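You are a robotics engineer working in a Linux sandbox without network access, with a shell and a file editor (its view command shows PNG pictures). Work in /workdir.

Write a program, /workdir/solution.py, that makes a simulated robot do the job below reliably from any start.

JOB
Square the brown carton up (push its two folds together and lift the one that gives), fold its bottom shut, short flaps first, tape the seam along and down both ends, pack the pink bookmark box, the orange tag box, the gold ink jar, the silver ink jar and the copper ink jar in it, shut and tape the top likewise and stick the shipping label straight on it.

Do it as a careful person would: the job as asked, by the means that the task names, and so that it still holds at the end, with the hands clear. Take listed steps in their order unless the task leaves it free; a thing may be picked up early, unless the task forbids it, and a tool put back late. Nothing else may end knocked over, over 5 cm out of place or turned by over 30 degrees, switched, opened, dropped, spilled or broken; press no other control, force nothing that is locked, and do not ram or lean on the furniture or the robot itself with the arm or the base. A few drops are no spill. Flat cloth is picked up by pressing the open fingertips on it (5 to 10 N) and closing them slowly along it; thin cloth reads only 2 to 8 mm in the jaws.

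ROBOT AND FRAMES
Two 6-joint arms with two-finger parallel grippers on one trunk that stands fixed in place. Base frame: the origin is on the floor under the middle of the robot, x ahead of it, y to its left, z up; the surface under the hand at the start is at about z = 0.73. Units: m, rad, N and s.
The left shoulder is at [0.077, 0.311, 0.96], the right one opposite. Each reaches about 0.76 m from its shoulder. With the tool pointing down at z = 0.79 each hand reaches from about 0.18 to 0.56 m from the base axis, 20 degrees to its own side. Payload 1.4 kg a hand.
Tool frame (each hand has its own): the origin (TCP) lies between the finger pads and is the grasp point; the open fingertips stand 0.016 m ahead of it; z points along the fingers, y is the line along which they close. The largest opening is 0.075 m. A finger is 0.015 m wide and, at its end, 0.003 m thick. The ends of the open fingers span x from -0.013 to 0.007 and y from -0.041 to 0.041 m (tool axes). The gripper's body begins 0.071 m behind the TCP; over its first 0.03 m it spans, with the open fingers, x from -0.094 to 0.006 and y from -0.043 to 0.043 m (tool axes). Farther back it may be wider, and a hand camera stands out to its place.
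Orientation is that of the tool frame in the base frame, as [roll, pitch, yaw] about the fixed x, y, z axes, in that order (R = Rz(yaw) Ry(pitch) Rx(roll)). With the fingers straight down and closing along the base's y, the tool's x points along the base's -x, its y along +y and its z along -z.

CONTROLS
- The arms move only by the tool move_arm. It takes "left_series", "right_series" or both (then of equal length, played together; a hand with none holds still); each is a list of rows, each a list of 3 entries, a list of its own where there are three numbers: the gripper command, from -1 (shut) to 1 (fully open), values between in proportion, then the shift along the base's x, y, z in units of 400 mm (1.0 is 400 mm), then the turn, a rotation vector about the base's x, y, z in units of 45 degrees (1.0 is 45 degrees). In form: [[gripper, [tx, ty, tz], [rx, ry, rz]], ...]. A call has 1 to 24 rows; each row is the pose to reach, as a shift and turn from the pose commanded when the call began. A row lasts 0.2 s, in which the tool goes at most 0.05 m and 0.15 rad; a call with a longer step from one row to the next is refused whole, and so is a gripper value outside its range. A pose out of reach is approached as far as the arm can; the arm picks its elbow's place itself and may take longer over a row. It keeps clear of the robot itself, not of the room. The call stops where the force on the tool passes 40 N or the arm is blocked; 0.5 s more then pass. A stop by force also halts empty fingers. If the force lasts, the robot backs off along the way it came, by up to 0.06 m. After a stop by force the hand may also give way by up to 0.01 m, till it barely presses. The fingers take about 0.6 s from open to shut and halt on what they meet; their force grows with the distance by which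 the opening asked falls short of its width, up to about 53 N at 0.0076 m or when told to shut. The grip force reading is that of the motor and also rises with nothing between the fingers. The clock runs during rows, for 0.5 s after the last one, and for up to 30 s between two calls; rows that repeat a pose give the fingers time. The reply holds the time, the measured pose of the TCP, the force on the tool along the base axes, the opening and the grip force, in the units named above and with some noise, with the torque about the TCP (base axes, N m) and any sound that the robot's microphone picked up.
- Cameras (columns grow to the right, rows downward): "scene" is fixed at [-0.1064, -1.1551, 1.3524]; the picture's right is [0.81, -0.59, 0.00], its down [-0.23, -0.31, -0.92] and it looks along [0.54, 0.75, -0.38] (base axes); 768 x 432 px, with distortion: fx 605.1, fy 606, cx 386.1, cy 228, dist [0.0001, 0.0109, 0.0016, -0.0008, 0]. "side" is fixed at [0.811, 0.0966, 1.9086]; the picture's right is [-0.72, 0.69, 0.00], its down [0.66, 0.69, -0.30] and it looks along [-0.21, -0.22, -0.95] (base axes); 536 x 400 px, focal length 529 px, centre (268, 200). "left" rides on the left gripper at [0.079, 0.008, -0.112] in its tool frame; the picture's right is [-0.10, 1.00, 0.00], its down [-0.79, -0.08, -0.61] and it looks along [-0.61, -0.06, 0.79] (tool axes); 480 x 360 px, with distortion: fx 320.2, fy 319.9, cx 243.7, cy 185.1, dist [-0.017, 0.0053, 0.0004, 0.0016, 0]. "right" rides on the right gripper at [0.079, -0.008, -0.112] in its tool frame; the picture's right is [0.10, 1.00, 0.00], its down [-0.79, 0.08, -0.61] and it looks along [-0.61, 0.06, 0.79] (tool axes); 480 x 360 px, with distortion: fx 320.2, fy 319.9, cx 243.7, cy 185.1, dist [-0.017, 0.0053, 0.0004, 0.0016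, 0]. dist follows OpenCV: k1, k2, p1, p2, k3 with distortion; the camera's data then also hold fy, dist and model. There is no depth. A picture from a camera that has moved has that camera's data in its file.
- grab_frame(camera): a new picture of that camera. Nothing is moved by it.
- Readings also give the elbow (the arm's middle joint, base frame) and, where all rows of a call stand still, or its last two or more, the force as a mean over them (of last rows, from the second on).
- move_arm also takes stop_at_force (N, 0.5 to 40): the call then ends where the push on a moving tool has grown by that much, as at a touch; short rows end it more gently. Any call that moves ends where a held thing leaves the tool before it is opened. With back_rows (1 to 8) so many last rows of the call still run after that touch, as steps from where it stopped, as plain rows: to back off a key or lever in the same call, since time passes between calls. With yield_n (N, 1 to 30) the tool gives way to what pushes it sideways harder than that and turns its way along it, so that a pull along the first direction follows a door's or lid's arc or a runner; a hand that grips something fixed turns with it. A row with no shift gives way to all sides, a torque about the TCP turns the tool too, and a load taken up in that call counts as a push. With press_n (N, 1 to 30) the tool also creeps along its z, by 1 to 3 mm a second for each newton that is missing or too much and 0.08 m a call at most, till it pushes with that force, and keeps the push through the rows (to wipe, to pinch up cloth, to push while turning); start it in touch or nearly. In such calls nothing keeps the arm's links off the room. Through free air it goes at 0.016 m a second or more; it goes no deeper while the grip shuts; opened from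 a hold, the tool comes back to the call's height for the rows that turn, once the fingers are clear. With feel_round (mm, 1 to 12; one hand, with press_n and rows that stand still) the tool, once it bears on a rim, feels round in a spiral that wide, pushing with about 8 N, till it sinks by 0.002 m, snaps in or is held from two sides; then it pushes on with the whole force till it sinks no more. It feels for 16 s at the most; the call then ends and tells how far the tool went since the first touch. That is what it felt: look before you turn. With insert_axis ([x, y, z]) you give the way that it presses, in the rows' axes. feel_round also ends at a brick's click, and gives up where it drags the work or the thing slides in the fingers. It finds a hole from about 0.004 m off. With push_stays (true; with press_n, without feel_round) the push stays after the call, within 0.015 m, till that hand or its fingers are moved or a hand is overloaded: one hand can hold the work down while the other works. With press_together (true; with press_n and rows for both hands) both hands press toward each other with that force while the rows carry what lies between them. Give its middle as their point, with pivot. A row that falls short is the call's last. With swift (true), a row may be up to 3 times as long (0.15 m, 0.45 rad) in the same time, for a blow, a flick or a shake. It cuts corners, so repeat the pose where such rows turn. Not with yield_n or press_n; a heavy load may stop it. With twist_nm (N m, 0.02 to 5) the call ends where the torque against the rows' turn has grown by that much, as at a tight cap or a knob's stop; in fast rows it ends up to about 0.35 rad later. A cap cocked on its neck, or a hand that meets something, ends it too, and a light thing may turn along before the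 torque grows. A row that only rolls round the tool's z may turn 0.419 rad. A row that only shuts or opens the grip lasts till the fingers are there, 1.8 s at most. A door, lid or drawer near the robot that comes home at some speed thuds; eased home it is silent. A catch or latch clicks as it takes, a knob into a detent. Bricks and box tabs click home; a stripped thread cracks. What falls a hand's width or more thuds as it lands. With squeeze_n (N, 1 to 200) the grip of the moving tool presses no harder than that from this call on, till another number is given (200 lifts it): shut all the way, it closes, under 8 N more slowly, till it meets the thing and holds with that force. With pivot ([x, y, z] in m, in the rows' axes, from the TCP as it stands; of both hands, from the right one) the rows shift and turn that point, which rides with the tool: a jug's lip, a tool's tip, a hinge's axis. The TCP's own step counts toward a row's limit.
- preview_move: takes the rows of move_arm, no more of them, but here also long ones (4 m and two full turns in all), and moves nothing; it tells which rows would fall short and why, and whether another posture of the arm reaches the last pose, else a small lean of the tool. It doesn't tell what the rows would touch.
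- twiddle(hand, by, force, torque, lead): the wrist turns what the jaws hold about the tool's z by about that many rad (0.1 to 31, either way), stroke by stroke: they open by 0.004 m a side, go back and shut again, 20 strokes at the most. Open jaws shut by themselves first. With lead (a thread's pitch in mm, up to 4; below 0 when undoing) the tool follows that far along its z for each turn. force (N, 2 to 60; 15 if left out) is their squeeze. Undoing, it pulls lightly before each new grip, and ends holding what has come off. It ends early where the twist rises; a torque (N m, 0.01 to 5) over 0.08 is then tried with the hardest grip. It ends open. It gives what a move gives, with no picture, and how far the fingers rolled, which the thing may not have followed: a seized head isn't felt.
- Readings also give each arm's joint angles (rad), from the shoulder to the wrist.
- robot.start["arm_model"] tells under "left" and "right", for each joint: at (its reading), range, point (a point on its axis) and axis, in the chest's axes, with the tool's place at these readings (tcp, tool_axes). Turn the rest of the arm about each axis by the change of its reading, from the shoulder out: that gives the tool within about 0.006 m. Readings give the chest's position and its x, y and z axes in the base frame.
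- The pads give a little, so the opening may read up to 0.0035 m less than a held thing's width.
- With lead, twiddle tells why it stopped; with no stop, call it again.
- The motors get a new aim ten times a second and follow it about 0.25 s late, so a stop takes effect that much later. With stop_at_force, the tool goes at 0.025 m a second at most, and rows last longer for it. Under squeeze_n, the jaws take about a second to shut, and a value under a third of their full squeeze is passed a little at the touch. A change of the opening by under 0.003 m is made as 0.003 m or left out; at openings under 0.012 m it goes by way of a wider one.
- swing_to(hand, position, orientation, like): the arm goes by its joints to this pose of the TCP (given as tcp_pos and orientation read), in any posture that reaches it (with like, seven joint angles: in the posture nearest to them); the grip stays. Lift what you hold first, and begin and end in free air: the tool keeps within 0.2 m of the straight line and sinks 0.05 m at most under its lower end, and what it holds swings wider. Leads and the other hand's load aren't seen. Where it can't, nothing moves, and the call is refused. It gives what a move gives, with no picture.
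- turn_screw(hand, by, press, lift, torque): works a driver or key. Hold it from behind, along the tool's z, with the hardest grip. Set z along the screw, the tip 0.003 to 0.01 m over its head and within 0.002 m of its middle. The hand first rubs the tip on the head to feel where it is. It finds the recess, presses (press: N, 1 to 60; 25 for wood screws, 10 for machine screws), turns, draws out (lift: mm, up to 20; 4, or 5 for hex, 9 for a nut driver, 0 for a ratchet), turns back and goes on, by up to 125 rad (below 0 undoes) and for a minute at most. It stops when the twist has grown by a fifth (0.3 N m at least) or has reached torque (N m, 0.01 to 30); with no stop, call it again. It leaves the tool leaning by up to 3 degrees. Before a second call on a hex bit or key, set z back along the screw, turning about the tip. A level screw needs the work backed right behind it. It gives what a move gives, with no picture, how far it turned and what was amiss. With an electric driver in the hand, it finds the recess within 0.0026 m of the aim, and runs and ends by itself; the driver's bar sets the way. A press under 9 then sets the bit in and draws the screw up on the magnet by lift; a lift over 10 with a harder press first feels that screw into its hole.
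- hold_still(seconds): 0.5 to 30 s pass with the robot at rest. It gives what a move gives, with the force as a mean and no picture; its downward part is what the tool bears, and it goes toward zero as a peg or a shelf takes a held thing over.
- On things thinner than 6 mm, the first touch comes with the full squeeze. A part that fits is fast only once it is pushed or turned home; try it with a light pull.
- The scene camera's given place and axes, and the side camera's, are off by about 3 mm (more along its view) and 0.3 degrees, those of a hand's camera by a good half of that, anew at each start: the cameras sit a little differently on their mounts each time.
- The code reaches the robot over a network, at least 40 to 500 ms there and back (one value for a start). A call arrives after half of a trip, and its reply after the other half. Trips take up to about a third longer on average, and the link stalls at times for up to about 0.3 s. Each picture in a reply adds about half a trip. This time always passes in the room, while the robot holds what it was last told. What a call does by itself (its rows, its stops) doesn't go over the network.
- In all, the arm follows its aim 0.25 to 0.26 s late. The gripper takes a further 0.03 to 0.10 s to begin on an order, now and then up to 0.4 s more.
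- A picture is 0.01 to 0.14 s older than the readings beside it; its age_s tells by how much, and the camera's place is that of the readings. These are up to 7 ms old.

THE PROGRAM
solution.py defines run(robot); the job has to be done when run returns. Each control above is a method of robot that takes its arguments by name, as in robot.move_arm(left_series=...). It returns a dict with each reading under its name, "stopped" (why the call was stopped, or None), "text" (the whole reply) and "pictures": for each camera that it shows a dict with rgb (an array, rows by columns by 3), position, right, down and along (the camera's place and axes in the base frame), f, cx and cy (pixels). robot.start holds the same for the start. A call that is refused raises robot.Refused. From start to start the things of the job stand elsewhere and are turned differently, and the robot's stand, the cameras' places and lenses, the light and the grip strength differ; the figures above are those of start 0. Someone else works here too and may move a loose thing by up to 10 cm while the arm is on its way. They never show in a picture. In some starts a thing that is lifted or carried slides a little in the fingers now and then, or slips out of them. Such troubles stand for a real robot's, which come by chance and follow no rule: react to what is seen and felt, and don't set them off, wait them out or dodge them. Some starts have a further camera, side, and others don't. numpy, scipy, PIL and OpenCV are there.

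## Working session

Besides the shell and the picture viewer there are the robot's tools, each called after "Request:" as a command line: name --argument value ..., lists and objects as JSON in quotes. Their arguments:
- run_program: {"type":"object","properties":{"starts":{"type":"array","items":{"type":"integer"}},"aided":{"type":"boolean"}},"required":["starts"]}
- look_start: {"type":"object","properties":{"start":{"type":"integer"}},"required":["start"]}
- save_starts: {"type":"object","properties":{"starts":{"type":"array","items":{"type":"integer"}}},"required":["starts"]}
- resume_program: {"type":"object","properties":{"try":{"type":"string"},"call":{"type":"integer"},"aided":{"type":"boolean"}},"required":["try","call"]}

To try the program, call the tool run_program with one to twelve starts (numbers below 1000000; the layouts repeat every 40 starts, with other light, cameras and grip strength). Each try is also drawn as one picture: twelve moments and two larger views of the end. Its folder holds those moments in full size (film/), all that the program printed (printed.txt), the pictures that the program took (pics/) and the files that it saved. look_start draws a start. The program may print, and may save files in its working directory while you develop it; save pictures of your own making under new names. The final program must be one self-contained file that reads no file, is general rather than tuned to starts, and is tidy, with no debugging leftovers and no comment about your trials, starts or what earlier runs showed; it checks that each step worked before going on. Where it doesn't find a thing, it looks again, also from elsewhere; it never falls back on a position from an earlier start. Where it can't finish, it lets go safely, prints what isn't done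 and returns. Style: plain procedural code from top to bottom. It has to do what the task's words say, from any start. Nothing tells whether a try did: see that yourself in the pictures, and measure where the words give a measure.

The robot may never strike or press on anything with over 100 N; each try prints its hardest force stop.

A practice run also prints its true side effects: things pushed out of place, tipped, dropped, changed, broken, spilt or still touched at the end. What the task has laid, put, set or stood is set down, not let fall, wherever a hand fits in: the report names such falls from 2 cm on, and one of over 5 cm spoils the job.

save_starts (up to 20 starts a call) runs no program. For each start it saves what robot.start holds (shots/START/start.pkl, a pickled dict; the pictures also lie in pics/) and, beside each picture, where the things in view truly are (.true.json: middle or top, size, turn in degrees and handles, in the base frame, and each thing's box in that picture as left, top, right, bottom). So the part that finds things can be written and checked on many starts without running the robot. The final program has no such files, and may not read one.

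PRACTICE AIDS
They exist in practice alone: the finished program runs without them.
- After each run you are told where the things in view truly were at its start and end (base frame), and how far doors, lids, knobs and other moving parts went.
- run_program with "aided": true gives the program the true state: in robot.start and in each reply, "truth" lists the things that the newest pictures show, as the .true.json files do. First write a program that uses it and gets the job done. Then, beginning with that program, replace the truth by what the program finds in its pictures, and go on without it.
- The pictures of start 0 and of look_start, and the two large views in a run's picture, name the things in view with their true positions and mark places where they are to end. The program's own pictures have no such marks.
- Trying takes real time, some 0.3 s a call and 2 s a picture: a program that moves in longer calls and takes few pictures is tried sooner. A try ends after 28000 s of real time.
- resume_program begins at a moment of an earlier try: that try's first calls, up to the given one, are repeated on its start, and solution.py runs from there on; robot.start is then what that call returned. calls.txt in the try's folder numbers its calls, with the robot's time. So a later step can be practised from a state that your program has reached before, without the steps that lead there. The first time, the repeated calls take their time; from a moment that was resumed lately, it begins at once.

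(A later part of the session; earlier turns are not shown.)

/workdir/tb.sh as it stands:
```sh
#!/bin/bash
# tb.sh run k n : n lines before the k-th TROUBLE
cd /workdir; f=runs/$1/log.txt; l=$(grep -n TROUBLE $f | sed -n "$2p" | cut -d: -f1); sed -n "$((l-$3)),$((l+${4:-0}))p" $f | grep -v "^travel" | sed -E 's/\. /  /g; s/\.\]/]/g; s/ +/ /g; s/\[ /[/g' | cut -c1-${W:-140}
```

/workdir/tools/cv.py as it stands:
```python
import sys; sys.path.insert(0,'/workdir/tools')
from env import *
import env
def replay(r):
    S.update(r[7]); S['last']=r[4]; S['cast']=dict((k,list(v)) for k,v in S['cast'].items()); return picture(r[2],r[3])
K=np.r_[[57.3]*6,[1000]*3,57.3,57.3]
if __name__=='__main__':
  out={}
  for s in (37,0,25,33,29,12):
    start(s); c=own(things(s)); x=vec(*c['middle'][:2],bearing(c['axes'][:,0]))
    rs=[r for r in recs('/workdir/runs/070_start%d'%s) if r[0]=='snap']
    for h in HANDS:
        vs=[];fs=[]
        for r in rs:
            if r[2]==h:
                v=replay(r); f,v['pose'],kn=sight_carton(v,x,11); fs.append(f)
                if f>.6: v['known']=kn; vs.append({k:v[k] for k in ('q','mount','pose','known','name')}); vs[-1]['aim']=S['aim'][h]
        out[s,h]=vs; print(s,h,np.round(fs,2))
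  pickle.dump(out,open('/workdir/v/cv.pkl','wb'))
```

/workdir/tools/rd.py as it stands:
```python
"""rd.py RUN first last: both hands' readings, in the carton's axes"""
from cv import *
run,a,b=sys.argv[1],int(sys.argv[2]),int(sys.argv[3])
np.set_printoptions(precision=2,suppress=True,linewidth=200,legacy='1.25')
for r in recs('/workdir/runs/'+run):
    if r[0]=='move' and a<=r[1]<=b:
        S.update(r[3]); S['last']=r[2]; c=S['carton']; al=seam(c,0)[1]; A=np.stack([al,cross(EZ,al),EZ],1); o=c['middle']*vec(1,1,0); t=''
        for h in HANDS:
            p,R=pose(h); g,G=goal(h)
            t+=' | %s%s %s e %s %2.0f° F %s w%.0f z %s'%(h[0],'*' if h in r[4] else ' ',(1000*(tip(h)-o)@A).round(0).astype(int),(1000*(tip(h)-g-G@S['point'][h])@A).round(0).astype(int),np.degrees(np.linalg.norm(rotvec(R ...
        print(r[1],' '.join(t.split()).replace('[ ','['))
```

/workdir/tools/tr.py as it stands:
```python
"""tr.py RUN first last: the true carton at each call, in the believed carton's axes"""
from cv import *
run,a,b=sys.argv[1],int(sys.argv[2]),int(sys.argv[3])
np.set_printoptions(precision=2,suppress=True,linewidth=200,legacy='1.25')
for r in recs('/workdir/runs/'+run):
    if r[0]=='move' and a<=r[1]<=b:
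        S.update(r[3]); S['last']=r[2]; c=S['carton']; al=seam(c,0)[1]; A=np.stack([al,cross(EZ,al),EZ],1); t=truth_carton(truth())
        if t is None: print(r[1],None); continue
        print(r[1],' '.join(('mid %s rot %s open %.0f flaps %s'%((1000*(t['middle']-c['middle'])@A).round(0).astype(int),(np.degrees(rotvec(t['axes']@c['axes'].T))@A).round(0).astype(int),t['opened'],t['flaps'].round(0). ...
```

```bash
cd /workdir && W=170 ./tb.sh 130_start471 2 60 12
```

```text
 #355 l [374 20 1027] e [2 -0 -2] F [-2 3 -2] w0.0/43 
 see #357 0 ['sc', 'le'] found 0.66 [461 -199 857] yaw -49 open 87 [-1 -1 1 88 1 0 0 -0] ERR [1 -1 1] rot [0 0 -0] open -1 flaps [0 -0 -0 98 0 0 1 -0]
 #358 l [384 356 989] e [-1 -1 -1] F [3 1 2] w0.0/43 
MARK creased 359
tuck 1 cost 2.4 [1 0 0 0 0 1 2 2 2 2 2 2 2 1 1 1 0]
 #360 r [512 -302 1016] e [-1 -2 2] F [-4 1 -3] w40.0/0 
 #361 r [513 -300 1013] e [-1 1 -1] F [-7 2 -3] w40.0/0 
 #362 r [519 -295 954] e [1 1 -7] F [4 -1 2] w40.0/0 
 #363 r [519 -294 954] e [1 2 -7] F [4 -2 1] w2.7/35 
 #364 r [484 -261 931] e [-3 -0 -5] F [-1 0 3] w2.7/35 
 #365 r [483 -266 926] e [-0 -2 0] F [0 -1 7] w12.2/3 
 #366 r [484 -268 926] e [3 -6 6] F [0 -2 3] w22.7/2 
 #367 r [483 -268 922] e [3 -7 8] F [-1 -1 4] w35.9/2 
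 #368 r [484 -267 917] e [5 -7 9] F [-4 -1 6] w50.2/1 
 #369 r [482 -266 910] e [4 -6 5] F [-3 -1 4] w50.2/1 
 #370 r [481 -263 907] e [2 -4 2] F [0 -1 6] w50.2/2 
 #371 r [480 -260 905] e [1 -1 0] F [2 -2 6] w50.2/2 
 #372 r [480 -262 898] e [1 -2 -0] F [-3 -1 3] w50.2/1 
 #373 r [477 -258 897] e [-2 1 -2] F [-2 -1 2] w38.6/0 
 #374 r [474 -254 895] e [-5 5 -4] F [-3 0 2] w26.2/0 
 #375 r [474 -256 895] e [-5 3 -3] F [-5 2 2] w26.2/0 
 #376 r [475 -257 896] e [-4 3 -2] F [-1 2 2] w26.2/0 
 #377 r [476 -259 897] e [-3 1 -1] F [-5 2 2] w15.9/0 
 #378 r [476 -259 897] e [-3 1 -1] F [-3 1 3] w15.9/0 
 see #379 0 ['sc'] found 0.72 [451 -198 857] yaw -48 open 90 [1 98 -3 88 -0 1 0 -0] ERR [3 -2 1] rot [0 0 -2] open 2 flaps [0 99 -0 93 0 0 0 -0]
tuck 0 cost 0.0 [0 0 0 0 0 0 0 0 0 0 0 0 0]
 #380 l [439 -82 1011] e [-7 -2 -3] F [1 0 0] w40.0/0 
 #381 l [449 -77 1012] e [3 3 -1] F [-3 3 -1] w40.0/0 
 #382 l [460 -87 969] e [4 3 2] F [1 0 3] w40.0/0 
 #383 l [459 -88 970] e [4 2 2] F [-1 0 3] w2.7/36 
 #384 l [412 -132 947] e [-3 -5 17] F [-4 4 12] w3.2/38 
 #385 r [477 -263 926] e [-2 -3 -3] F [-2 -1 -2] w15.9/0 
 #386 r [483 -256 1008] e [-1 1 1] F [-5 1 -3] w15.9/0 
 #387 l [415 -128 946] e [-2 -7 18] F [-3 4 8] w11.6/0 
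 #388 l [416 -128 948] e [-1 -7 20] F [-4 5 11] w11.3/0 
 #389 l [417 -128 953] e [-0 -7 25] F [0 1 1] w11.9/1 stopped in row 2 (left hand): the arm was blocked (hand on something o
 #390 l [420 -121 928] e [3 1 2] F [1 -0 6] w19.4/3 
 #391 l [423 -117 925] e [7 5 1] F [0 2 5] w27.0/3 
 #392 l [419 -119 925] e [3 3 1] F [1 1 6] w27.0/3 
 #393 l [417 -120 925] e [1 3 1] F [3 -1 8] w27.0/3 
 #394 l [421 -114 920] e [5 8 -2] F [0 3 5] w35.4/3 
 #395 l [418 -118 920] e [2 4 -2] F [1 4 5] w35.4/3 
 #396 l [401 -131 912] e [-15 -9 -10] F [1 -0 2] w35.1/1 
 #397 l [407 -126 903] e [-8 -2 -10] F [2 -3 6] w35.1/1 
 #398 l [409 -125 905] e [-6 -2 -9] F [-0 -0 3] w35.1/1 
 #399 l [410 -124 905] e [-5 -1 -9] F [1 -2 2] w35.1/0 
 see #401 0 ['sc', 'ri'] found 0.24 [475 -172 857] yaw -16 open 90 [86 90 0 90 0 -0 0 -0] ERR [45 69 -4] rot [-0 7 24] open 2 flaps [28 88 1 98 0 0 0 0]
 see #402 1 ['sc', 'ri', 'si'] found 0.27 [428 -244 857] yaw -41 open 90 [86 90 -3 90 0 -1 0 0] ERR [-1 -3 -4] rot [1 7 -1] open 2 flaps [28 88 1 98 -2 0 0 0]
aim right 0.4 [0.56 0.03 -0.83] 0.357
 #403 r [314 -265 1030] e [0 1 -0] F [2 -0 2] w0.0/39 
 see #404 2 ['sc', 'ri', 'si', 'ri'] found 0.30 [452 -217 857] yaw -40 open 90 [86 90 2 90 0 -1 -0 0] ERR [22 24 -4] rot [1 7 0] open 2 flaps [28 88 1 98 -2 0 0 0]
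aim right 1.5 [0.22 0.01 -0.98] 0.357
 #405 r [406 -235 1055] e [1 -1 -5] F [-2 1 -3] w0.0/39 
 see #406 3 ['sc', 'ri', 'si', 'ri', 'ri'] found 0.34 [430 -242 857] yaw -43 open 90 [86 90 -3 90 0 -1 1 0] ERR [5 -2 -5] rot [1 9 -3] open 2 flaps [27 88 1 100 -1 0 0 0]
TROUBLE 406 the carton is not as it should be
 #407 r [406 -235 1056] e [1 -1 -3] F [-3 0 -2] w0.0/39 
 #408 r [391 -257 1116] e [-1 -0 -2] F [-1 1 -2] w0.0/39 
 #409 r [392 -256 1127] e [-1 -0 -1] F [2 -0 2] w0.0/39 
 #410 l [398 -135 905] e [-5 2 -10] F [1 -1 1] w50.0/0 
 #411 l [366 -107 949] e [-3 -1 -1] F [3 -3 -0] w50.0/0 
 #412 l [367 -107 1016] e [-2 -1 0] F [-0 2 -2] w50.0/0 
 #413 l [385 358 984] e [-0 0 -6] F [-0 0 -1] w50.0/0 
 #414 r [358 -440 989] e [-1 -0 -1] F [0 1 1] w0.0/39 
STEP shutting and taping the bottom 414 851.3
aim right 0.4 [0.35 0.41 -0.84] 0.306
```

```bash
cd /workdir && cat src/flaps.py
```

```text
# ---------------------------------------------------------------- folding the flaps

def bent(c, flaps, angle):
    angles = c['flaps'].copy()
    angles[list(flaps)] = angle
    return dict(c, flaps=angles)


def squared(c, k):
    """The carton once it is square, the wall of flap k having kept its middle."""
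    s = dict(c, opened=90.0)
    return moved(s, by=hinge(c, k)[0] - hinge(s, k)[0])


def tuck_way(hand, c, k, steps, sweep):
    """The easiest way to take flap k between the fingers and fold it through steps of flap angle, hand angle and opening.
    Gives the poses, the first two of which lead to the flap, and the point of the outer finger that bears on it."""
    s, other = squared(c, k), S['want'][OTHER[hand]]
    at, reach, normal = flap_frame(s, k, 0)
    axis, along = cross(normal, reach), hinge(s, k)[1]
    spots = [0.054 * reach + along * side for side in np.linspace(-1, 1, 9) * (0.052 if k % 2 else 0.08)]
    p0, R0 = [np.concatenate(part) for part in zip(*[pinches(spot, normal, 0)['poses'] for spot in spots])]
    keep = R0[..., 2] @ reach < (-0.7 if k % 2 else -0.3)
    p0, R0 = p0[keep], R0[keep]
    corner = np.where(R0[..., 0] @ reach < 0, 0.007, -0.004)[:, None] * EX + 0.016 * EZ
    ahead = (R0 @ corner[..., None])[..., 0]
    now = rot(EZ, bearing(hinge(c, k)[1]) - bearing(along)) @ rot(axis, c['flaps'][k])
    way = [(at + (p0 - ahead + back * (0.04 * reach - 0.015 * R0[..., 2])) @ now.T, now @ R0) for back in (1, 0)]
    costs = [pose_costs(hand, p, R, obstacles('carton') + plates(c), other, 0.04) for p, R in way]
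    for flap, angle, opening in steps:
        p = at + (p0 + CARD / 2 * normal) @ rot(axis, flap).T - (ahead + opening / 2 * normal) @ rot(axis, angle).T
        way.append((p, rot(axis, angle) @ R0))
        rest = [b for i, b in enumerate(plates(s)) if i != 4 + k]
        costs.append(pose_costs(hand, *way[-1], obstacles('carton'), other, opening, soft=rest))
    costs.append(pose_costs(hand, *way[-1], obstacles('carton') + sweep, None, opening))
    i = (np.max(costs, 0) + 0.1 * np.sum(costs, 0)).argmin()
    log('tuck', k, 'cost %.1f' % np.array(costs)[:, i].max(), np.array(costs)[:, i].round(0))
    return [(p[i], R[i]) for p, R in way], corner[i], np.sign(R0[i][:, 1] @ normal) * EY


def take_flap(hand, near, start):
    open_to(hand, 0.04)
    travel(hand, near)
    settle(hand, tries=1)
    go(hand, start, step=0.01)
    must(grip(hand, 0, rows=4, squeeze_n=40) > 0.001, 'the fingers missed the flap')


def splay(k):
    """Bends a long flap that leans inward out again, as it is in the way of the short ones."""
    c = S['carton']
    park('right')
    past = np.clip(-14 - 0.8 * c['flaps'][k], -42, -22)
    near, start, *way = tuck_way('left', c, k, [(a, a, CARD) for a in np.r_[np.linspace(c['flaps'][k], past, 5), -3]], [])[0]
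    take_flap('left', near, start)
    go('left', *way[:-1], turn=0.08, rest=4)
    go('left', way[-1], turn=0.08)
    grip('left', 0.04)
    withdraw('left', 0.05 * EZ)
    note_carton(bent(c, [k], 0))
    view_carton([k] + [short for short in (k // 4 * 4 + 1, k // 4 * 4 + 3) if c['flaps'][short] >= 25])


def tuck(hand, k, last, sweep=(), below=None):
    """Bends a flap in between the fingers, then opens them and pushes it on to its last angle with the outer one.
    With the sweep of a next flap, the hand then makes itself narrow. Below is the flap that the other hand holds, with the pose by which it leaves."""
    c, most = S['carton'], 68 if k in (0, 2) else 57
    held = [(a, a, CARD) for a in np.linspace(c['flaps'][k], most, 5)]
    openings = (0.012, 0.022, 0.036, 0.05) if k % 2 else (0.012, 0.019, 0.027, 0.035)
    pushed = [(a, a - back, opening) for a, back, opening in zip(np.linspace(most, 84 if k % 2 else 77, 5)[1:], (8, 22, 38, 55), openings)]
    pushed += [((85 + last) / 2, 20, 0.05), (last, 15, 0.05)] if k % 2 else [(last, 12, 0.035)]
    pushed += [(last, 4, 0.038), (last, -1, 0.026), (last, -1, 0.016)] if len(sweep) else []
    (near, start, *way), corner, outer = tuck_way(hand, c, k, held + pushed, list(sweep))
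    take_flap(hand, near, start)
    must(go(hand, way[0] + (-(3 if k % 2 else 5.5) * EZ,), *way[1:5], turn=0.08), 'the flap does not fold')
    note_carton(bent(c, [k], max(c['flaps'][k], 30)))
    if below and lag(hand) > 0.014:
        leave_flap(OTHER[hand], *below)
    for (angle, _, opening), pose in zip(pushed, way[5:]):
        open_to(hand, opening)
        S['point'][hand] = corner + opening / 2 * outer
        # A short flap that is still steep is only pressed down, as the empty carton would slide away from a push.
        steep = k % 2 and angle < 85
        go(hand, shifted(pose, -0.004 * steep * EZ) + (-(4 if k % 2 else 6) / np.sin(np.radians(angle)) * EZ,), step=0.01, turn=0.08, rest=0)
        settle(hand, tol=0.004, tries=0 if steep else 2)
    must(np.linalg.norm(tip(hand) - pose[0] - pose[1] @ S['point'][hand]) < 0.018, 'the flap does not fold')
    note_carton(bent(squared(c, k), [k], last))
    return way[-2]


def leave_flap(hand, k, above):
    S['trim'][hand] *= 0
    out = hinge(S['carton'], k)[2]
    go(hand, shifted(above, 0.004 * EZ) + (0 * EZ,), shifted(above, 0.03 * EZ + 0.005 * out), step=0.008)
    S['point'][hand] = TIP
    withdraw(hand, (hinge(S['carton'], k)[0][2] + 0.1 - tip(hand)[2]) * EZ + 0.01 * out)
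    note_carton(bent(S['carton'], [k], 0.55 * S['carton']['flaps'][k] - 5))


def crease(k):
    """Pushes a short flap into the carton and pinches it against its wall, so that it stays down."""
    c = S['carton']
    at, along, out, end = hinge(c, k)
    p, R = [np.concatenate(part) for part in zip(*[pinches(at + along * side, out, 0)['poses'] for side in np.arange(-0.045, 0.046, 0.015)])]
    p, R = p[R[..., 2] @ end < -0.7] - 0.016 * R[R[..., 2] @ end < -0.7][..., 2], R[R[..., 2] @ end < -0.7]
    steps = [(0.07, 0.008, 0.075), (0.025, 0.008, 0.075), (0, 0.016, 0.075), (-0.032, 0.02, 0.075), (-0.032, 0.012, 0.045), (-0.032, 0.004, 0.02), (-0.032, 0.003, 0.006)]
    boxes = obstacles('carton') + [b for i, b in enumerate(plates(c)) if i not in (4 + k, k % 4)]
    costs = [pose_costs('right', p + height * end - inward * out, R, boxes, None, opening) for height, inward, opening in steps]
    i = (np.max(costs, 0) + 0.1 * np.sum(costs, 0)).argmin()
    log('crease', k, 'cost %.1f' % np.array(costs)[:, i].max(), np.array(costs)[:, i].round(0))
    way = [(p[i] + height * end - inward * out, R[i]) for height, inward, _ in steps]
    open_to('right', 0.075)
    travel('right', way[0])
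    settle('right', tries=1)
    S['point']['right'] = vec(0.001, -0.038 * np.sign(R[i][:, 1] @ out), 0.016)
    go('right', way[1], way[2] + (-3 * EZ,), way[3] + (-4 * EZ,), step=0.01)
    for j in (4, 5, 6):
        open_to('right', steps[j][2])
        go('right', way[j] + (-2 * EZ,), step=0.005, rest=2)
    for j in (5, 4, 3):
        open_to('right', steps[j][2])
        go('right', way[j], step=0.005)
    go('right', way[2] + (0 * EZ,), way[1], step=0.006)
    go('right', way[0])
    S['point']['right'] = TIP
    note_carton(bent(c, [k], 88))


def seam(c, end):
    """The middle of the shut end's outer face and the direction along it, away from the left arm."""
    u = c['axes'][:, 0]
    return (hinge(c, 4 * end)[0] + hinge(c, 4 * end + 2)[0]) / 2 + CARD / 2 * EZ, u * np.sign(u @ (c['middle'] - shoulder('left')))


def press_pose(end, height, back=0.075):
    """The left hand over the near end of the seam, a finger on either side of it."""
    middle, along = seam(S['carton'], end)
    return tip_at(middle - back * along + height * EZ, frame(along - EZ, -EZ), FACE)


def press_flaps(end):
    """The left hand's open fingers, one on each long flap, press both shut and stay there."""
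    across, bias = cross(EZ, seam(S['carton'], end)[1]), np.zeros(3)
    open_to('left', 0.075)
    travel('left', shifted(press_pose(end, 0.075), -0.006 * across))
    settle('left', tries=2)
    S['point']['left'] = FACE
    for height, aside, opening, force in ((0.048, -0.006, 0.075, 0), (0.03, 0.005, 0.075, 1.5), (0.018, 0.01, 0.068, 3.5), (0.008, 0.008, 0.058, 5.5),
                                          (0, 0.004, 0.05, 8), (0, 0.004, 0.05, 13)):
        open_to('left', opening)
        p, R = shifted(press_pose(end, height), aside * across)
        press('left', (p + bias, R), force)
        miss = p + R @ FACE - tip('left')
        bias = np.clip(bias + 0.6 * miss, -0.015, 0.015) * vec(1, 1, 0)
        log('   press', height, (-1000 * miss @ shaft(S['carton'])[0]).round(0))
    must(np.linalg.norm(miss) < 0.028 and miss[2] > -0.008, 'the long flaps do not go down')
    note_carton(bent(S['carton'], range(4 * end, 4 * end + 4), 90))


def bear(hand, spots, force, others, sweep=()):
    """Presses down on the easiest of some spots of the carton, clear of the other arm at these joint angles."""
    p, R = [np.concatenate(part) for part in zip(*[touching(spot, tool_axes(), -EZ) for spot in spots])]
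    boxes = obstacles('carton') + list(sweep)
    cost = np.max([pose_costs(hand, p, R, boxes, q, 0, plates(S['carton'])) for q in others], 0) + 3 * (1 + R[:, 2, 2]) ** 2
    cost += pose_costs(hand, p + 0.04 * EZ, R, boxes) + (give(hand, p, R, force * EZ) / 0.05) ** 2
    hold = p[cost.argmin()], R[cost.argmin()]
    log('bear', hand, 'cost %.1f' % cost.min())
    S['point'][hand], S['grip'][hand] = TIP, -1
    travel(hand, shifted(hold, 0.035 * EZ))
    settle(hand, tries=1)
    go(hand, shifted(hold, 0.004 * EZ), step=0.01, rest=0)
    press(hand, hold, force)
    return hold


def lift_off(hand, by=0.03 * EZ):
    go(hand, shifted(goal(hand), by) + (0 * EZ,), step=0.01)
    S['point'][hand] = TIP


def sweep_of(k):
    """The room through which a long flap swings shut."""
    return [box(middle, axes, half + vec(0, 0.008, 0.004)) for middle, axes, half in (plates(bent(S['carton'], [k], a))[4 + k] for a in range(5, 86, 8))]


def hold_short_flap(k, sweep):
    """The right hand folds a short flap and keeps it down, clear of a long flap's sweep. Gives the pose by which it can leave."""
    c = S['carton']
    if c['flaps'][k] > 58:
        at, reach, _ = flap_frame(c, k, 92)
        return bear('right', [at + 0.05 * reach + side * hinge(c, k)[1] for side in (-0.045, -0.03, 0.03, 0.045)], 3, [S['want']['left']], sweep)
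    above = tuck('right', k, 98, sweep)
    S['trim']['right'] *= 0
    stay('right')
    return above


def clear_way(*long_flaps):
    for k, most in [(k, most) for most in (4.5, 7) for k in long_flaps[::-1]]:
        if S['carton']['flaps'][k] > most:
            splay(k)


def fold_flaps(end):
    """The near short flap is creased so that it stays down; the right hand holds the far one, then the first long one, while the left folds on."""
    c = S['carton']
    along = seam(c, end)[1]
    across = cross(EZ, along)
    near, far = sorted((4 * end + 1, 4 * end + 3), key=lambda k: hinge(c, k)[0] @ along)
    second, first = sorted((4 * end, 4 * end + 2), key=lambda k: hinge(c, k)[0] @ across)
    if c['flaps'][first] < 36 or c['flaps'][[near, far]].min() < 25:
        clear_way(first, second)
        if S['carton']['flaps'][near] < 45:
            leave_flap('right', near, tuck('right', near, 120))
            see_carton(free='left')
        if S['carton']['flaps'][near] < 84:
            crease(near)
            stand(end, 1.4)
            clear_way(first, second)
        mark('creased')
        above = hold_short_flap(far, sweep_of(first))
        must(see_carton(free='left') < 0.035, 'the carton was dragged along')
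        above_first = tuck('left', first, 86, below=(far, above))
        if S['push']['right'].any():
            leave_flap('right', far, above)
        note_carton(bent(S['carton'], [near, far], 90))
        if see_carton(free='right') > 0.015:
            see_carton([first], 'right')
            must(S['carton']['flaps'][first] > 50, 'the first long flap has jammed')
        middle, along = seam(S['carton'], end)
        bear('right', [middle + s * along + (0.031 if end else 0.036) * cross(EZ, along) for s in (0.03, 0.055, 0.08)], 10,
             [S['want']['left'], joints('left', *press_pose(end, 0.075))], sweep_of(second))
        leave_flap('left', first, above_first)
        note_carton(bent(S['carton'], [first], 90))
        see_carton(free='left')
        mark('first')
    if S['carton']['flaps'][second] < 38:
        leave_flap('left', second, tuck('left', second, 86))
        see_carton(free='left')
    press_flaps(end)
    if S['push']['right'].any():
        lift_off('right')
    see_carton([first, second, far], 'right')
    must(S['carton']['flaps'][[first, second, far]].min() > 45, 'a flap is still up')
    note_carton(bent(S['carton'], [first, second, far], 90))
```

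```bash
cd /workdir/tools && python3 tr.py 130_start471 358 402 | cut -c1-170; python3 rd.py 130_start471 378 390 | cut -c1-200
```

```text
358 mid [-1 -1 -1] rot [0 0 0] open 87 flaps [ 0 0 0 98 0 0 1 0]  rx [-0.  -0.8 -0.6] lx [-0.5 -0.8 -0.4]
359 mid [-1 -1 -1] rot [0 0 0] open 87 flaps [ 0 0 0 98 0 0 1 0]  rx [-0.  -0.8 -0.6] lx [-0.5 -0.8 -0.4]
360 mid [-1 -1 -1] rot [0 0 0] open 87 flaps [ 0 0 0 98 0 0 1 0]  rx [-0.1 -0.9 -0.4] lx [-0.5 -0.8 -0.4]
361 mid [-1 -1 -1] rot [0 0 0] open 87 flaps [ 0 0 0 98 0 0 1 0]  rx [-0.1 -0.9 -0.4] lx [-0.5 -0.8 -0.4]
362 mid [-1 -1 -1] rot [0 0 0] open 87 flaps [ 0 0 0 98 0 0 1 0]  rx [-0.1 -0.9 -0.4] lx [-0.5 -0.8 -0.4]
363 mid [-1 1 -1] rot [0 0 0] open 87 flaps [ 0 -2 0 98 0 0 1 0]  rx [-0.1 -0.9 -0.4] lx [-0.5 -0.8 -0.4]
364 mid [-9 -7 -1] rot [0 0 2] open 88 flaps [ 0 56 0 93 0 0 1 0]  rx [ 0.4 -0.9 -0.2] lx [-0.5 -0.8 -0.4]
365 mid [-9 -7 -1] rot [0 0 2] open 88 flaps [ 0 58 0 93 0 0 1 0]  rx [ 0.3 -0.9 -0.2] lx [-0.5 -0.8 -0.4]
366 mid [-9 -6 -1] rot [0 0 2] open 88 flaps [ 0 58 0 93 0 0 1 0]  rx [ 0.3 -0.9 -0.3] lx [-0.5 -0.8 -0.4]
367 mid [-9 -6 -1] rot [0 0 2] open 88 flaps [ 0 64 0 93 0 0 1 0]  rx [ 0.3 -0.9 -0.3] lx [-0.5 -0.8 -0.4]
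368 mid [-9 -6 -1] rot [0 0 2] open 88 flaps [ 0 69 0 93 0 0 0 0]  rx [ 0.2 -0.9 -0.4] lx [-0.5 -0.8 -0.4]
369 mid [-9 -6 -1] rot [0 0 2] open 88 flaps [ 0 80 0 93 0 0 0 0]  rx [ 0.1 -0.9 -0.4] lx [-0.5 -0.8 -0.4]
370 mid [-10 -6 -1] rot [0 0 2] open 88 flaps [ 0 84 0 93 0 0 0 0]  rx [ 0.1 -0.9 -0.4] lx [-0.5 -0.8 -0.4]
371 mid [-11 -6 -1] rot [0 0 2] open 87 flaps [ 0 87 0 93 0 0 0 0]  rx [ 0.1 -0.9 -0.4] lx [-0.5 -0.8 -0.4]
372 mid [-11 -6 -1] rot [0 0 2] open 87 flaps [ 0 97 0 93 0 0 0 0]  rx [ 0.1 -0.9 -0.4] lx [-0.5 -0.8 -0.4]
373 mid [-14 -5 -1] rot [0 0 2] open 87 flaps [ 0 100 0 93 0 0 0 0]  rx [ 0.  -0.9 -0.4] lx [-0.5 -0.8 -0.4]
374 mid [-14 -5 -1] rot [0 0 2] open 87 flaps [ 0 102 0 93 0 0 0 0]  rx [-0.  -0.9 -0.4] lx [-0.5 -0.8 -0.4]
375 mid [-14 -6 -1] rot [0 0 2] open 87 flaps [ 0 102 0 93 0 0 0 0]  rx [-0.  -0.9 -0.4] lx [-0.5 -0.8 -0.4]
376 mid [-13 -6 -1] rot [0 0 2] open 87 flaps [ 0 102 0 93 0 0 0 0]  rx [-0.  -0.9 -0.4] lx [-0.5 -0.8 -0.4]
377 mid [-10 -8 -1] rot [0 0 3] open 87 flaps [ 0 99 0 93 0 0 0 0]  rx [-0.  -0.9 -0.4] lx [-0.5 -0.8 -0.4]
378 mid [-10 -8 -1] rot [0 0 3] open 87 flaps [ 0 99 0 93 0 0 0 0]  rx [-0.  -0.9 -0.4] lx [-0.5 -0.8 -0.4]
380 mid [-3 0 -1] rot [0 0 2] open 87 flaps [ 0 99 0 93 0 0 1 0]  rx [-0.  -0.9 -0.4] lx [-0.4  0.  -0.9]
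381 mid [-3 0 -1] rot [0 0 2] open 87 flaps [ 0 99 0 93 0 0 1 0]  rx [-0.  -0.9 -0.4] lx [-0.4  0.  -0.9]
382 mid [-3 0 -1] rot [0 0 2] open 87 flaps [ 0 99 0 93 0 0 0 0]  rx [-0.  -0.9 -0.4] lx [-0.4  0.  -0.9]
383 mid [-3 2 -1] rot [0 0 0] open 89 flaps [ 0 99 0 93 0 0 0 0]  rx [-0.  -0.9 -0.4] lx [-0.4  0.  -0.9]
384 mid [ 4 -1 6] rot [ 5 -4 2] open 88 flaps [ 53 110 0 93 0 0 0 0]  rx [-0.  -0.9 -0.4] lx [-0.4  0.8 -0.5]
385 mid [ 6 -3 10] rot [ 7 -5 2] open 88 flaps [53 89 0 93 0 0 0 0]  rx [-0.  -0.9 -0.4] lx [-0.3  0.8 -0.5]
386 mid [ 7 -4 11] rot [ 7 -5 2] open 88 flaps [54 89 0 93 0 0 0 0]  rx [-0.  -0.9 -0.4] lx [-0.3  0.8 -0.5]
387 mid [ 6 -7 5] rot [ 3 -5 3] open 87 flaps [48 89 0 93 0 0 0 0]  rx [-0.  -0.9 -0.4] lx [-0.3  0.8 -0.5]
388 mid [ 8 -8 5] rot [ 4 -5 2] open 87 flaps [46 89 1 93 0 0 0 0]  rx [-0.  -0.9 -0.4] lx [-0.4  0.8 -0.5]
389 mid [ 9 -8 4] rot [ 3 -4 6] open 87 flaps [43 88 1 93 0 0 0 0]  rx [-0.  -0.9 -0.4] lx [-0.3  0.8 -0.5]
390 mid [ 8 -8 4] rot [ 3 -4 7] open 87 flaps [52 89 1 93 0 0 0 0]  rx [-0.  -0.9 -0.4] lx [-0.4  0.7 -0.6]
391 mid [ 9 -8 4] rot [ 3 -4 7] open 87 flaps [48 89 1 93 0 0 0 0]  rx [-0.  -0.9 -0.4] lx [-0.4  0.6 -0.7]
392 mid [ 8 -10 4] rot [ 3 -5 7] open 87 flaps [48 89 1 93 0 0 0 0]  rx [-0.  -0.9 -0.4] lx [-0.4  0.5 -0.7]
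393 mid [ 8 -12 4] rot [ 3 -5 7] open 87 flaps [48 89 1 93 0 0 0 0]  rx [-0.  -0.9 -0.4] lx [-0.4  0.6 -0.7]
394 mid [ 7 -13 4] rot [ 3 -5 7] open 87 flaps [43 89 1 93 0 0 0 0]  rx [-0.  -0.9 -0.4] lx [-0.4  0.4 -0.8]
395 mid [ 8 -17 4] rot [ 3 -5 7] open 87 flaps [43 89 1 93 0 0 0 0]  rx [-0.  -0.9 -0.4] lx [-0.4  0.3 -0.9]
396 mid [ 14 -46 5] rot [ 6 -8 9] open 88 flaps [29 88 1 92 0 0 0 0]  rx [-0.  -0.9 -0.4] lx [-0.4  0.4 -0.8]
397 mid [ 17 -45 4] rot [ 5 -6 8] open 88 flaps [ 28 88 1 100 0 0 0 0]  rx [-0.  -0.9 -0.4] lx [-0.4  0.2 -0.9]
398 mid [ 17 -45 4] rot [ 4 -6 8] open 88 flaps [28 88 1 98 0 0 0 0]  rx [-0.  -0.9 -0.4] lx [-0.4  0.2 -0.9]
399 mid [ 18 -44 4] rot [ 4 -6 8] open 88 flaps [28 88 1 98 0 0 0 0]  rx [-0.  -0.9 -0.4] lx [-0.4  0.2 -0.9]
378 | l [-470 305 988] e [-1 -3 -2] 1° F [2 2 0] w0 z [0.2 0.4 -0.9] | r* [55 -28 897] e [-3 -2 -1] 1° F [-3 -1 3] w16 z [-0. 0.4 -0.9]
380 | l* [-94 69 1011] e [-3 -6 -3] 2° F [0 1 0] w40 z [0.9 -0. -0.4] | r [62 -22 897] e [-3 -2 -1] 1° F [-3 -1 3] w16 z [-0. 0.4 -0.9]
381 | l* [-92 80 1012] e [0 4 -1] 1° F [-4 0 -1] w40 z [0.9 0. -0.4] | r [62 -22 897] e [-3 -2 -1] 1° F [-3 -1 3] w16 z [-0. 0.4 -0.9]
382 | l* [-77 81 969] e [0 5 2] 1° F [0 1 3] w40 z [0.9 0. -0.4] | r [62 -22 897] e [-3 -2 -1] 1° F [-3 -1 4] w16 z [-0. 0.4 -0.9]
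383 | l* [-77 80 970] e [1 4 2] 1° F [-1 0 3] w3 z [0.9 0. -0.4] | r [62 -22 897] e [-2 -2 -1] 1° F [-2 -1 3] w16 z [-0. 0.4 -0.9]
384 | l* [-75 15 947] e [2 -6 17] 11° F [-6 0 12] w3 z [0.9 0.4 -0.1] | r [66 -24 897] e [1 -5 -1] 1° F [-3 -3 6] w16 z [-0. 0.4 -0.9]
385 | l [-74 10 949] e [3 -11 18] 9° F [-3 -1 9] w3 z [0.9 0.3 -0.1] | r* [65 -23 926] e [1 -4 -3] 1° F [-1 -2 -2] w16 z [-0. 0.4 -0.9]
386 | l [-74 9 949] e [3 -12 19] 9° F [-3 -1 10] w3 z [0.9 0.3 -0.1] | r* [65 -14 1008] e [-2 0 1] 0° F [-4 -3 -3] w16 z [-0. 0.4 -0.9]
387 | l* [-76 20 946] e [3 -6 18] 7° F [-5 1 8] w12 z [0.9 0.3 -0.1] | r [64 -15 1008] e [-3 -1 0] 0° F [-4 -3 -2] w16 z [-0. 0.4 -0.9]
388 | l* [-75 21 948] e [5 -6 20] 5° F [-7 0 11] w11 z [0.9 0.3 -0.1] | r [64 -15 1008] e [-2 -1 0] 0° F [-4 -3 -2] w16 z [-0. 0.4 -0.9]
389 | l* [-74 22 953] e [5 -5 25] 6° F [0 1 1] w12 z [0.9 0.3 -0.1] | r [64 -15 1008] e [-3 -1 1] 0° F [0 0 1] w16 z [-0. 0.4 -0.9]
390 | l* [-78 29 928] e [1 3 2] 1° F [1 0 6] w19 z [0.9 0.3 -0.2] | r [64 -15 1008] e [-3 -1 1] 0° F [0 0 1] w16 z [-0. 0.4 -0.9]
```

```bash
cd /workdir && grep -n "TROUBLE" runs/130_start466/log.txt; ls runs | grep start414; W=170 ./tb.sh 130_start466 1 42 2
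```

```text
454:TROUBLE 276 the first long flap has jammed
658:TROUBLE 430 the tape gun has left the carton
791:TROUBLE 512 the tape gun has left the carton
127_start414
 #241 r [450 -255 896] e [-3 2 -2] F [-5 1 2] w18.3/0 
 #242 r [450 -256 897] e [-3 0 -1] F [-1 2 2] w15.2/0 
 #243 r [450 -257 897] e [-3 0 -1] F [0 1 1] w15.2/0 
 see #244 0 ['sc'] found 0.67 [420 -194 857] yaw -48 open 90 [1 98 0 88 0 0 0 -0] ERR [-3 -1 1] rot [0 -0 -3] open 3 flaps [0 100 1 92 0 0 0 -0]
tuck 0 cost 0.3 [0 0 0 0 0 0 0 0 0 0 0 0 0]
 #245 l [408 -77 1012] e [-6 -1 -2] F [1 0 3] w40.2/0 
 #246 l [417 -74 1012] e [3 2 -2] F [-3 1 -0] w40.2/0 
 #247 l [427 -83 967] e [3 3 -1] F [0 -0 2] w40.2/0 
 #248 l [428 -82 968] e [4 3 -0] F [-1 0 2] w2.7/36 
 #249 l [381 -129 953] e [-3 -6 22] F [-3 2 14] w4.3/35 
 #250 r [453 -261 928] e [-0 -5 -1] F [-1 1 -2] w15.2/0 
 #251 r [459 -254 1007] e [-0 0 2] F [-5 1 -3] w15.2/0 
 #252 l [381 -117 922] e [-5 -0 -6] F [-1 0 6] w12.5/3 
 #253 l [384 -114 921] e [-2 3 -7] F [-0 1 4] w12.5/3 
 #254 l [385 -115 922] e [-1 3 -6] F [-1 2 4] w12.5/3 
 #255 l [387 -112 920] e [2 6 -6] F [-0 1 4] w19.9/2 
 #256 l [384 -115 919] e [-2 3 -7] F [1 1 3] w19.9/2 
 #257 l [384 -115 920] e [-1 3 -6] F [0 1 2] w19.9/2 
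 #258 l [387 -112 917] e [3 7 -8] F [1 -0 2] w26.9/0 
 #259 l [384 -114 916] e [-1 4 -9] F [3 -2 3] w26.9/0 
 #260 l [381 -116 916] e [-4 2 -8] F [1 1 1] w26.9/1 
 #261 l [384 -111 909] e [-1 8 -13] F [2 -0 1] w34.7/0 
 #262 l [381 -115 908] e [-3 4 -14] F [1 0 1] w34.7/0 
 #263 l [380 -115 909] e [-4 3 -13] F [1 -1 -2] w34.7/0 
 #264 l [379 -114 901] e [-4 5 -12] F [3 -3 1] w34.7/0 
 #265 l [379 -114 902] e [-4 5 -12] F [1 -0 -1] w35.1/0 
 #266 l [381 -115 905] e [-3 4 -9] F [-0 -1 -1] w35.1/0 
 see #268 0 ['sc', 'ri'] found 0.41 [421 -187 857] yaw -35 open 90 [86 90 1 90 0 0 -0 -0] ERR [26 39 1] rot [-0 -0 0] open 1 flaps [30 86 0 106 -1 0 0 -0]
 see #269 1 ['sc', 'ri', 'si'] found 0.40 [414 -196 857] yaw -35 open 90 [86 90 2 90 -0 0 -1 -0] ERR [19 30 1] rot [-0 -0 0] open 1 flaps [30 86 0 106 -1 0 0 -0]
aim right 0.6 [0.72 0.19 -0.66] 0.357
 #270 r [260 -218 994] e [-0 1 -3] F [1 -0 2] w0.0/43 
 see #271 2 ['sc', 'ri', 'si', 'ri'] found 0.41 [404 -208 857] yaw -35 open 90 [86 90 2 90 0 -0 -2 -1] ERR [10 17 1] rot [-0 0 -0] open 1 flaps [30 86 0 102 -1 0 0 -0]
aim right 1.5 [0.22 0.01 -0.98] 0.357
 #272 r [275 -250 999] e [-82 -24 -60] F [-1 1 -2] w0.0/42 
 #273 r [356 -225 1057] e [-1 1 -3] F [-2 1 -3] w0.0/43 
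 see #274 3 ['sc', 'ri', 'si', 'ri', 'ri'] found 0.71 [392 -226 857] yaw -36 open 90 [86 90 5 90 -1 0 2 0] ERR [-3 -1 1] rot [-0 -0 -0] open 1 flaps [30 86 0 96 -1 0 0 -0
 #275 r [358 -439 988] e [-1 1 -2] F [0 1 1] w0.0/42 
 see #276 0 ['sc'] found 0.83 [394 -222 857] yaw -35 open 90 [32 90 -1 90 0 -0 0 -0] ERR [-0 4 1] rot [-0 -0 0] open 1 flaps [30 86 0 94 -1 0 0 -0]
TROUBLE 276 the first long flap has jammed
 #277 r [358 -439 988] e [-1 0 -2] F [1 1 2] w0.0/42 
 #278 r [358 -441 1017] e [-1 -1 -3] F [-2 2 -2] w0.0/42 
```

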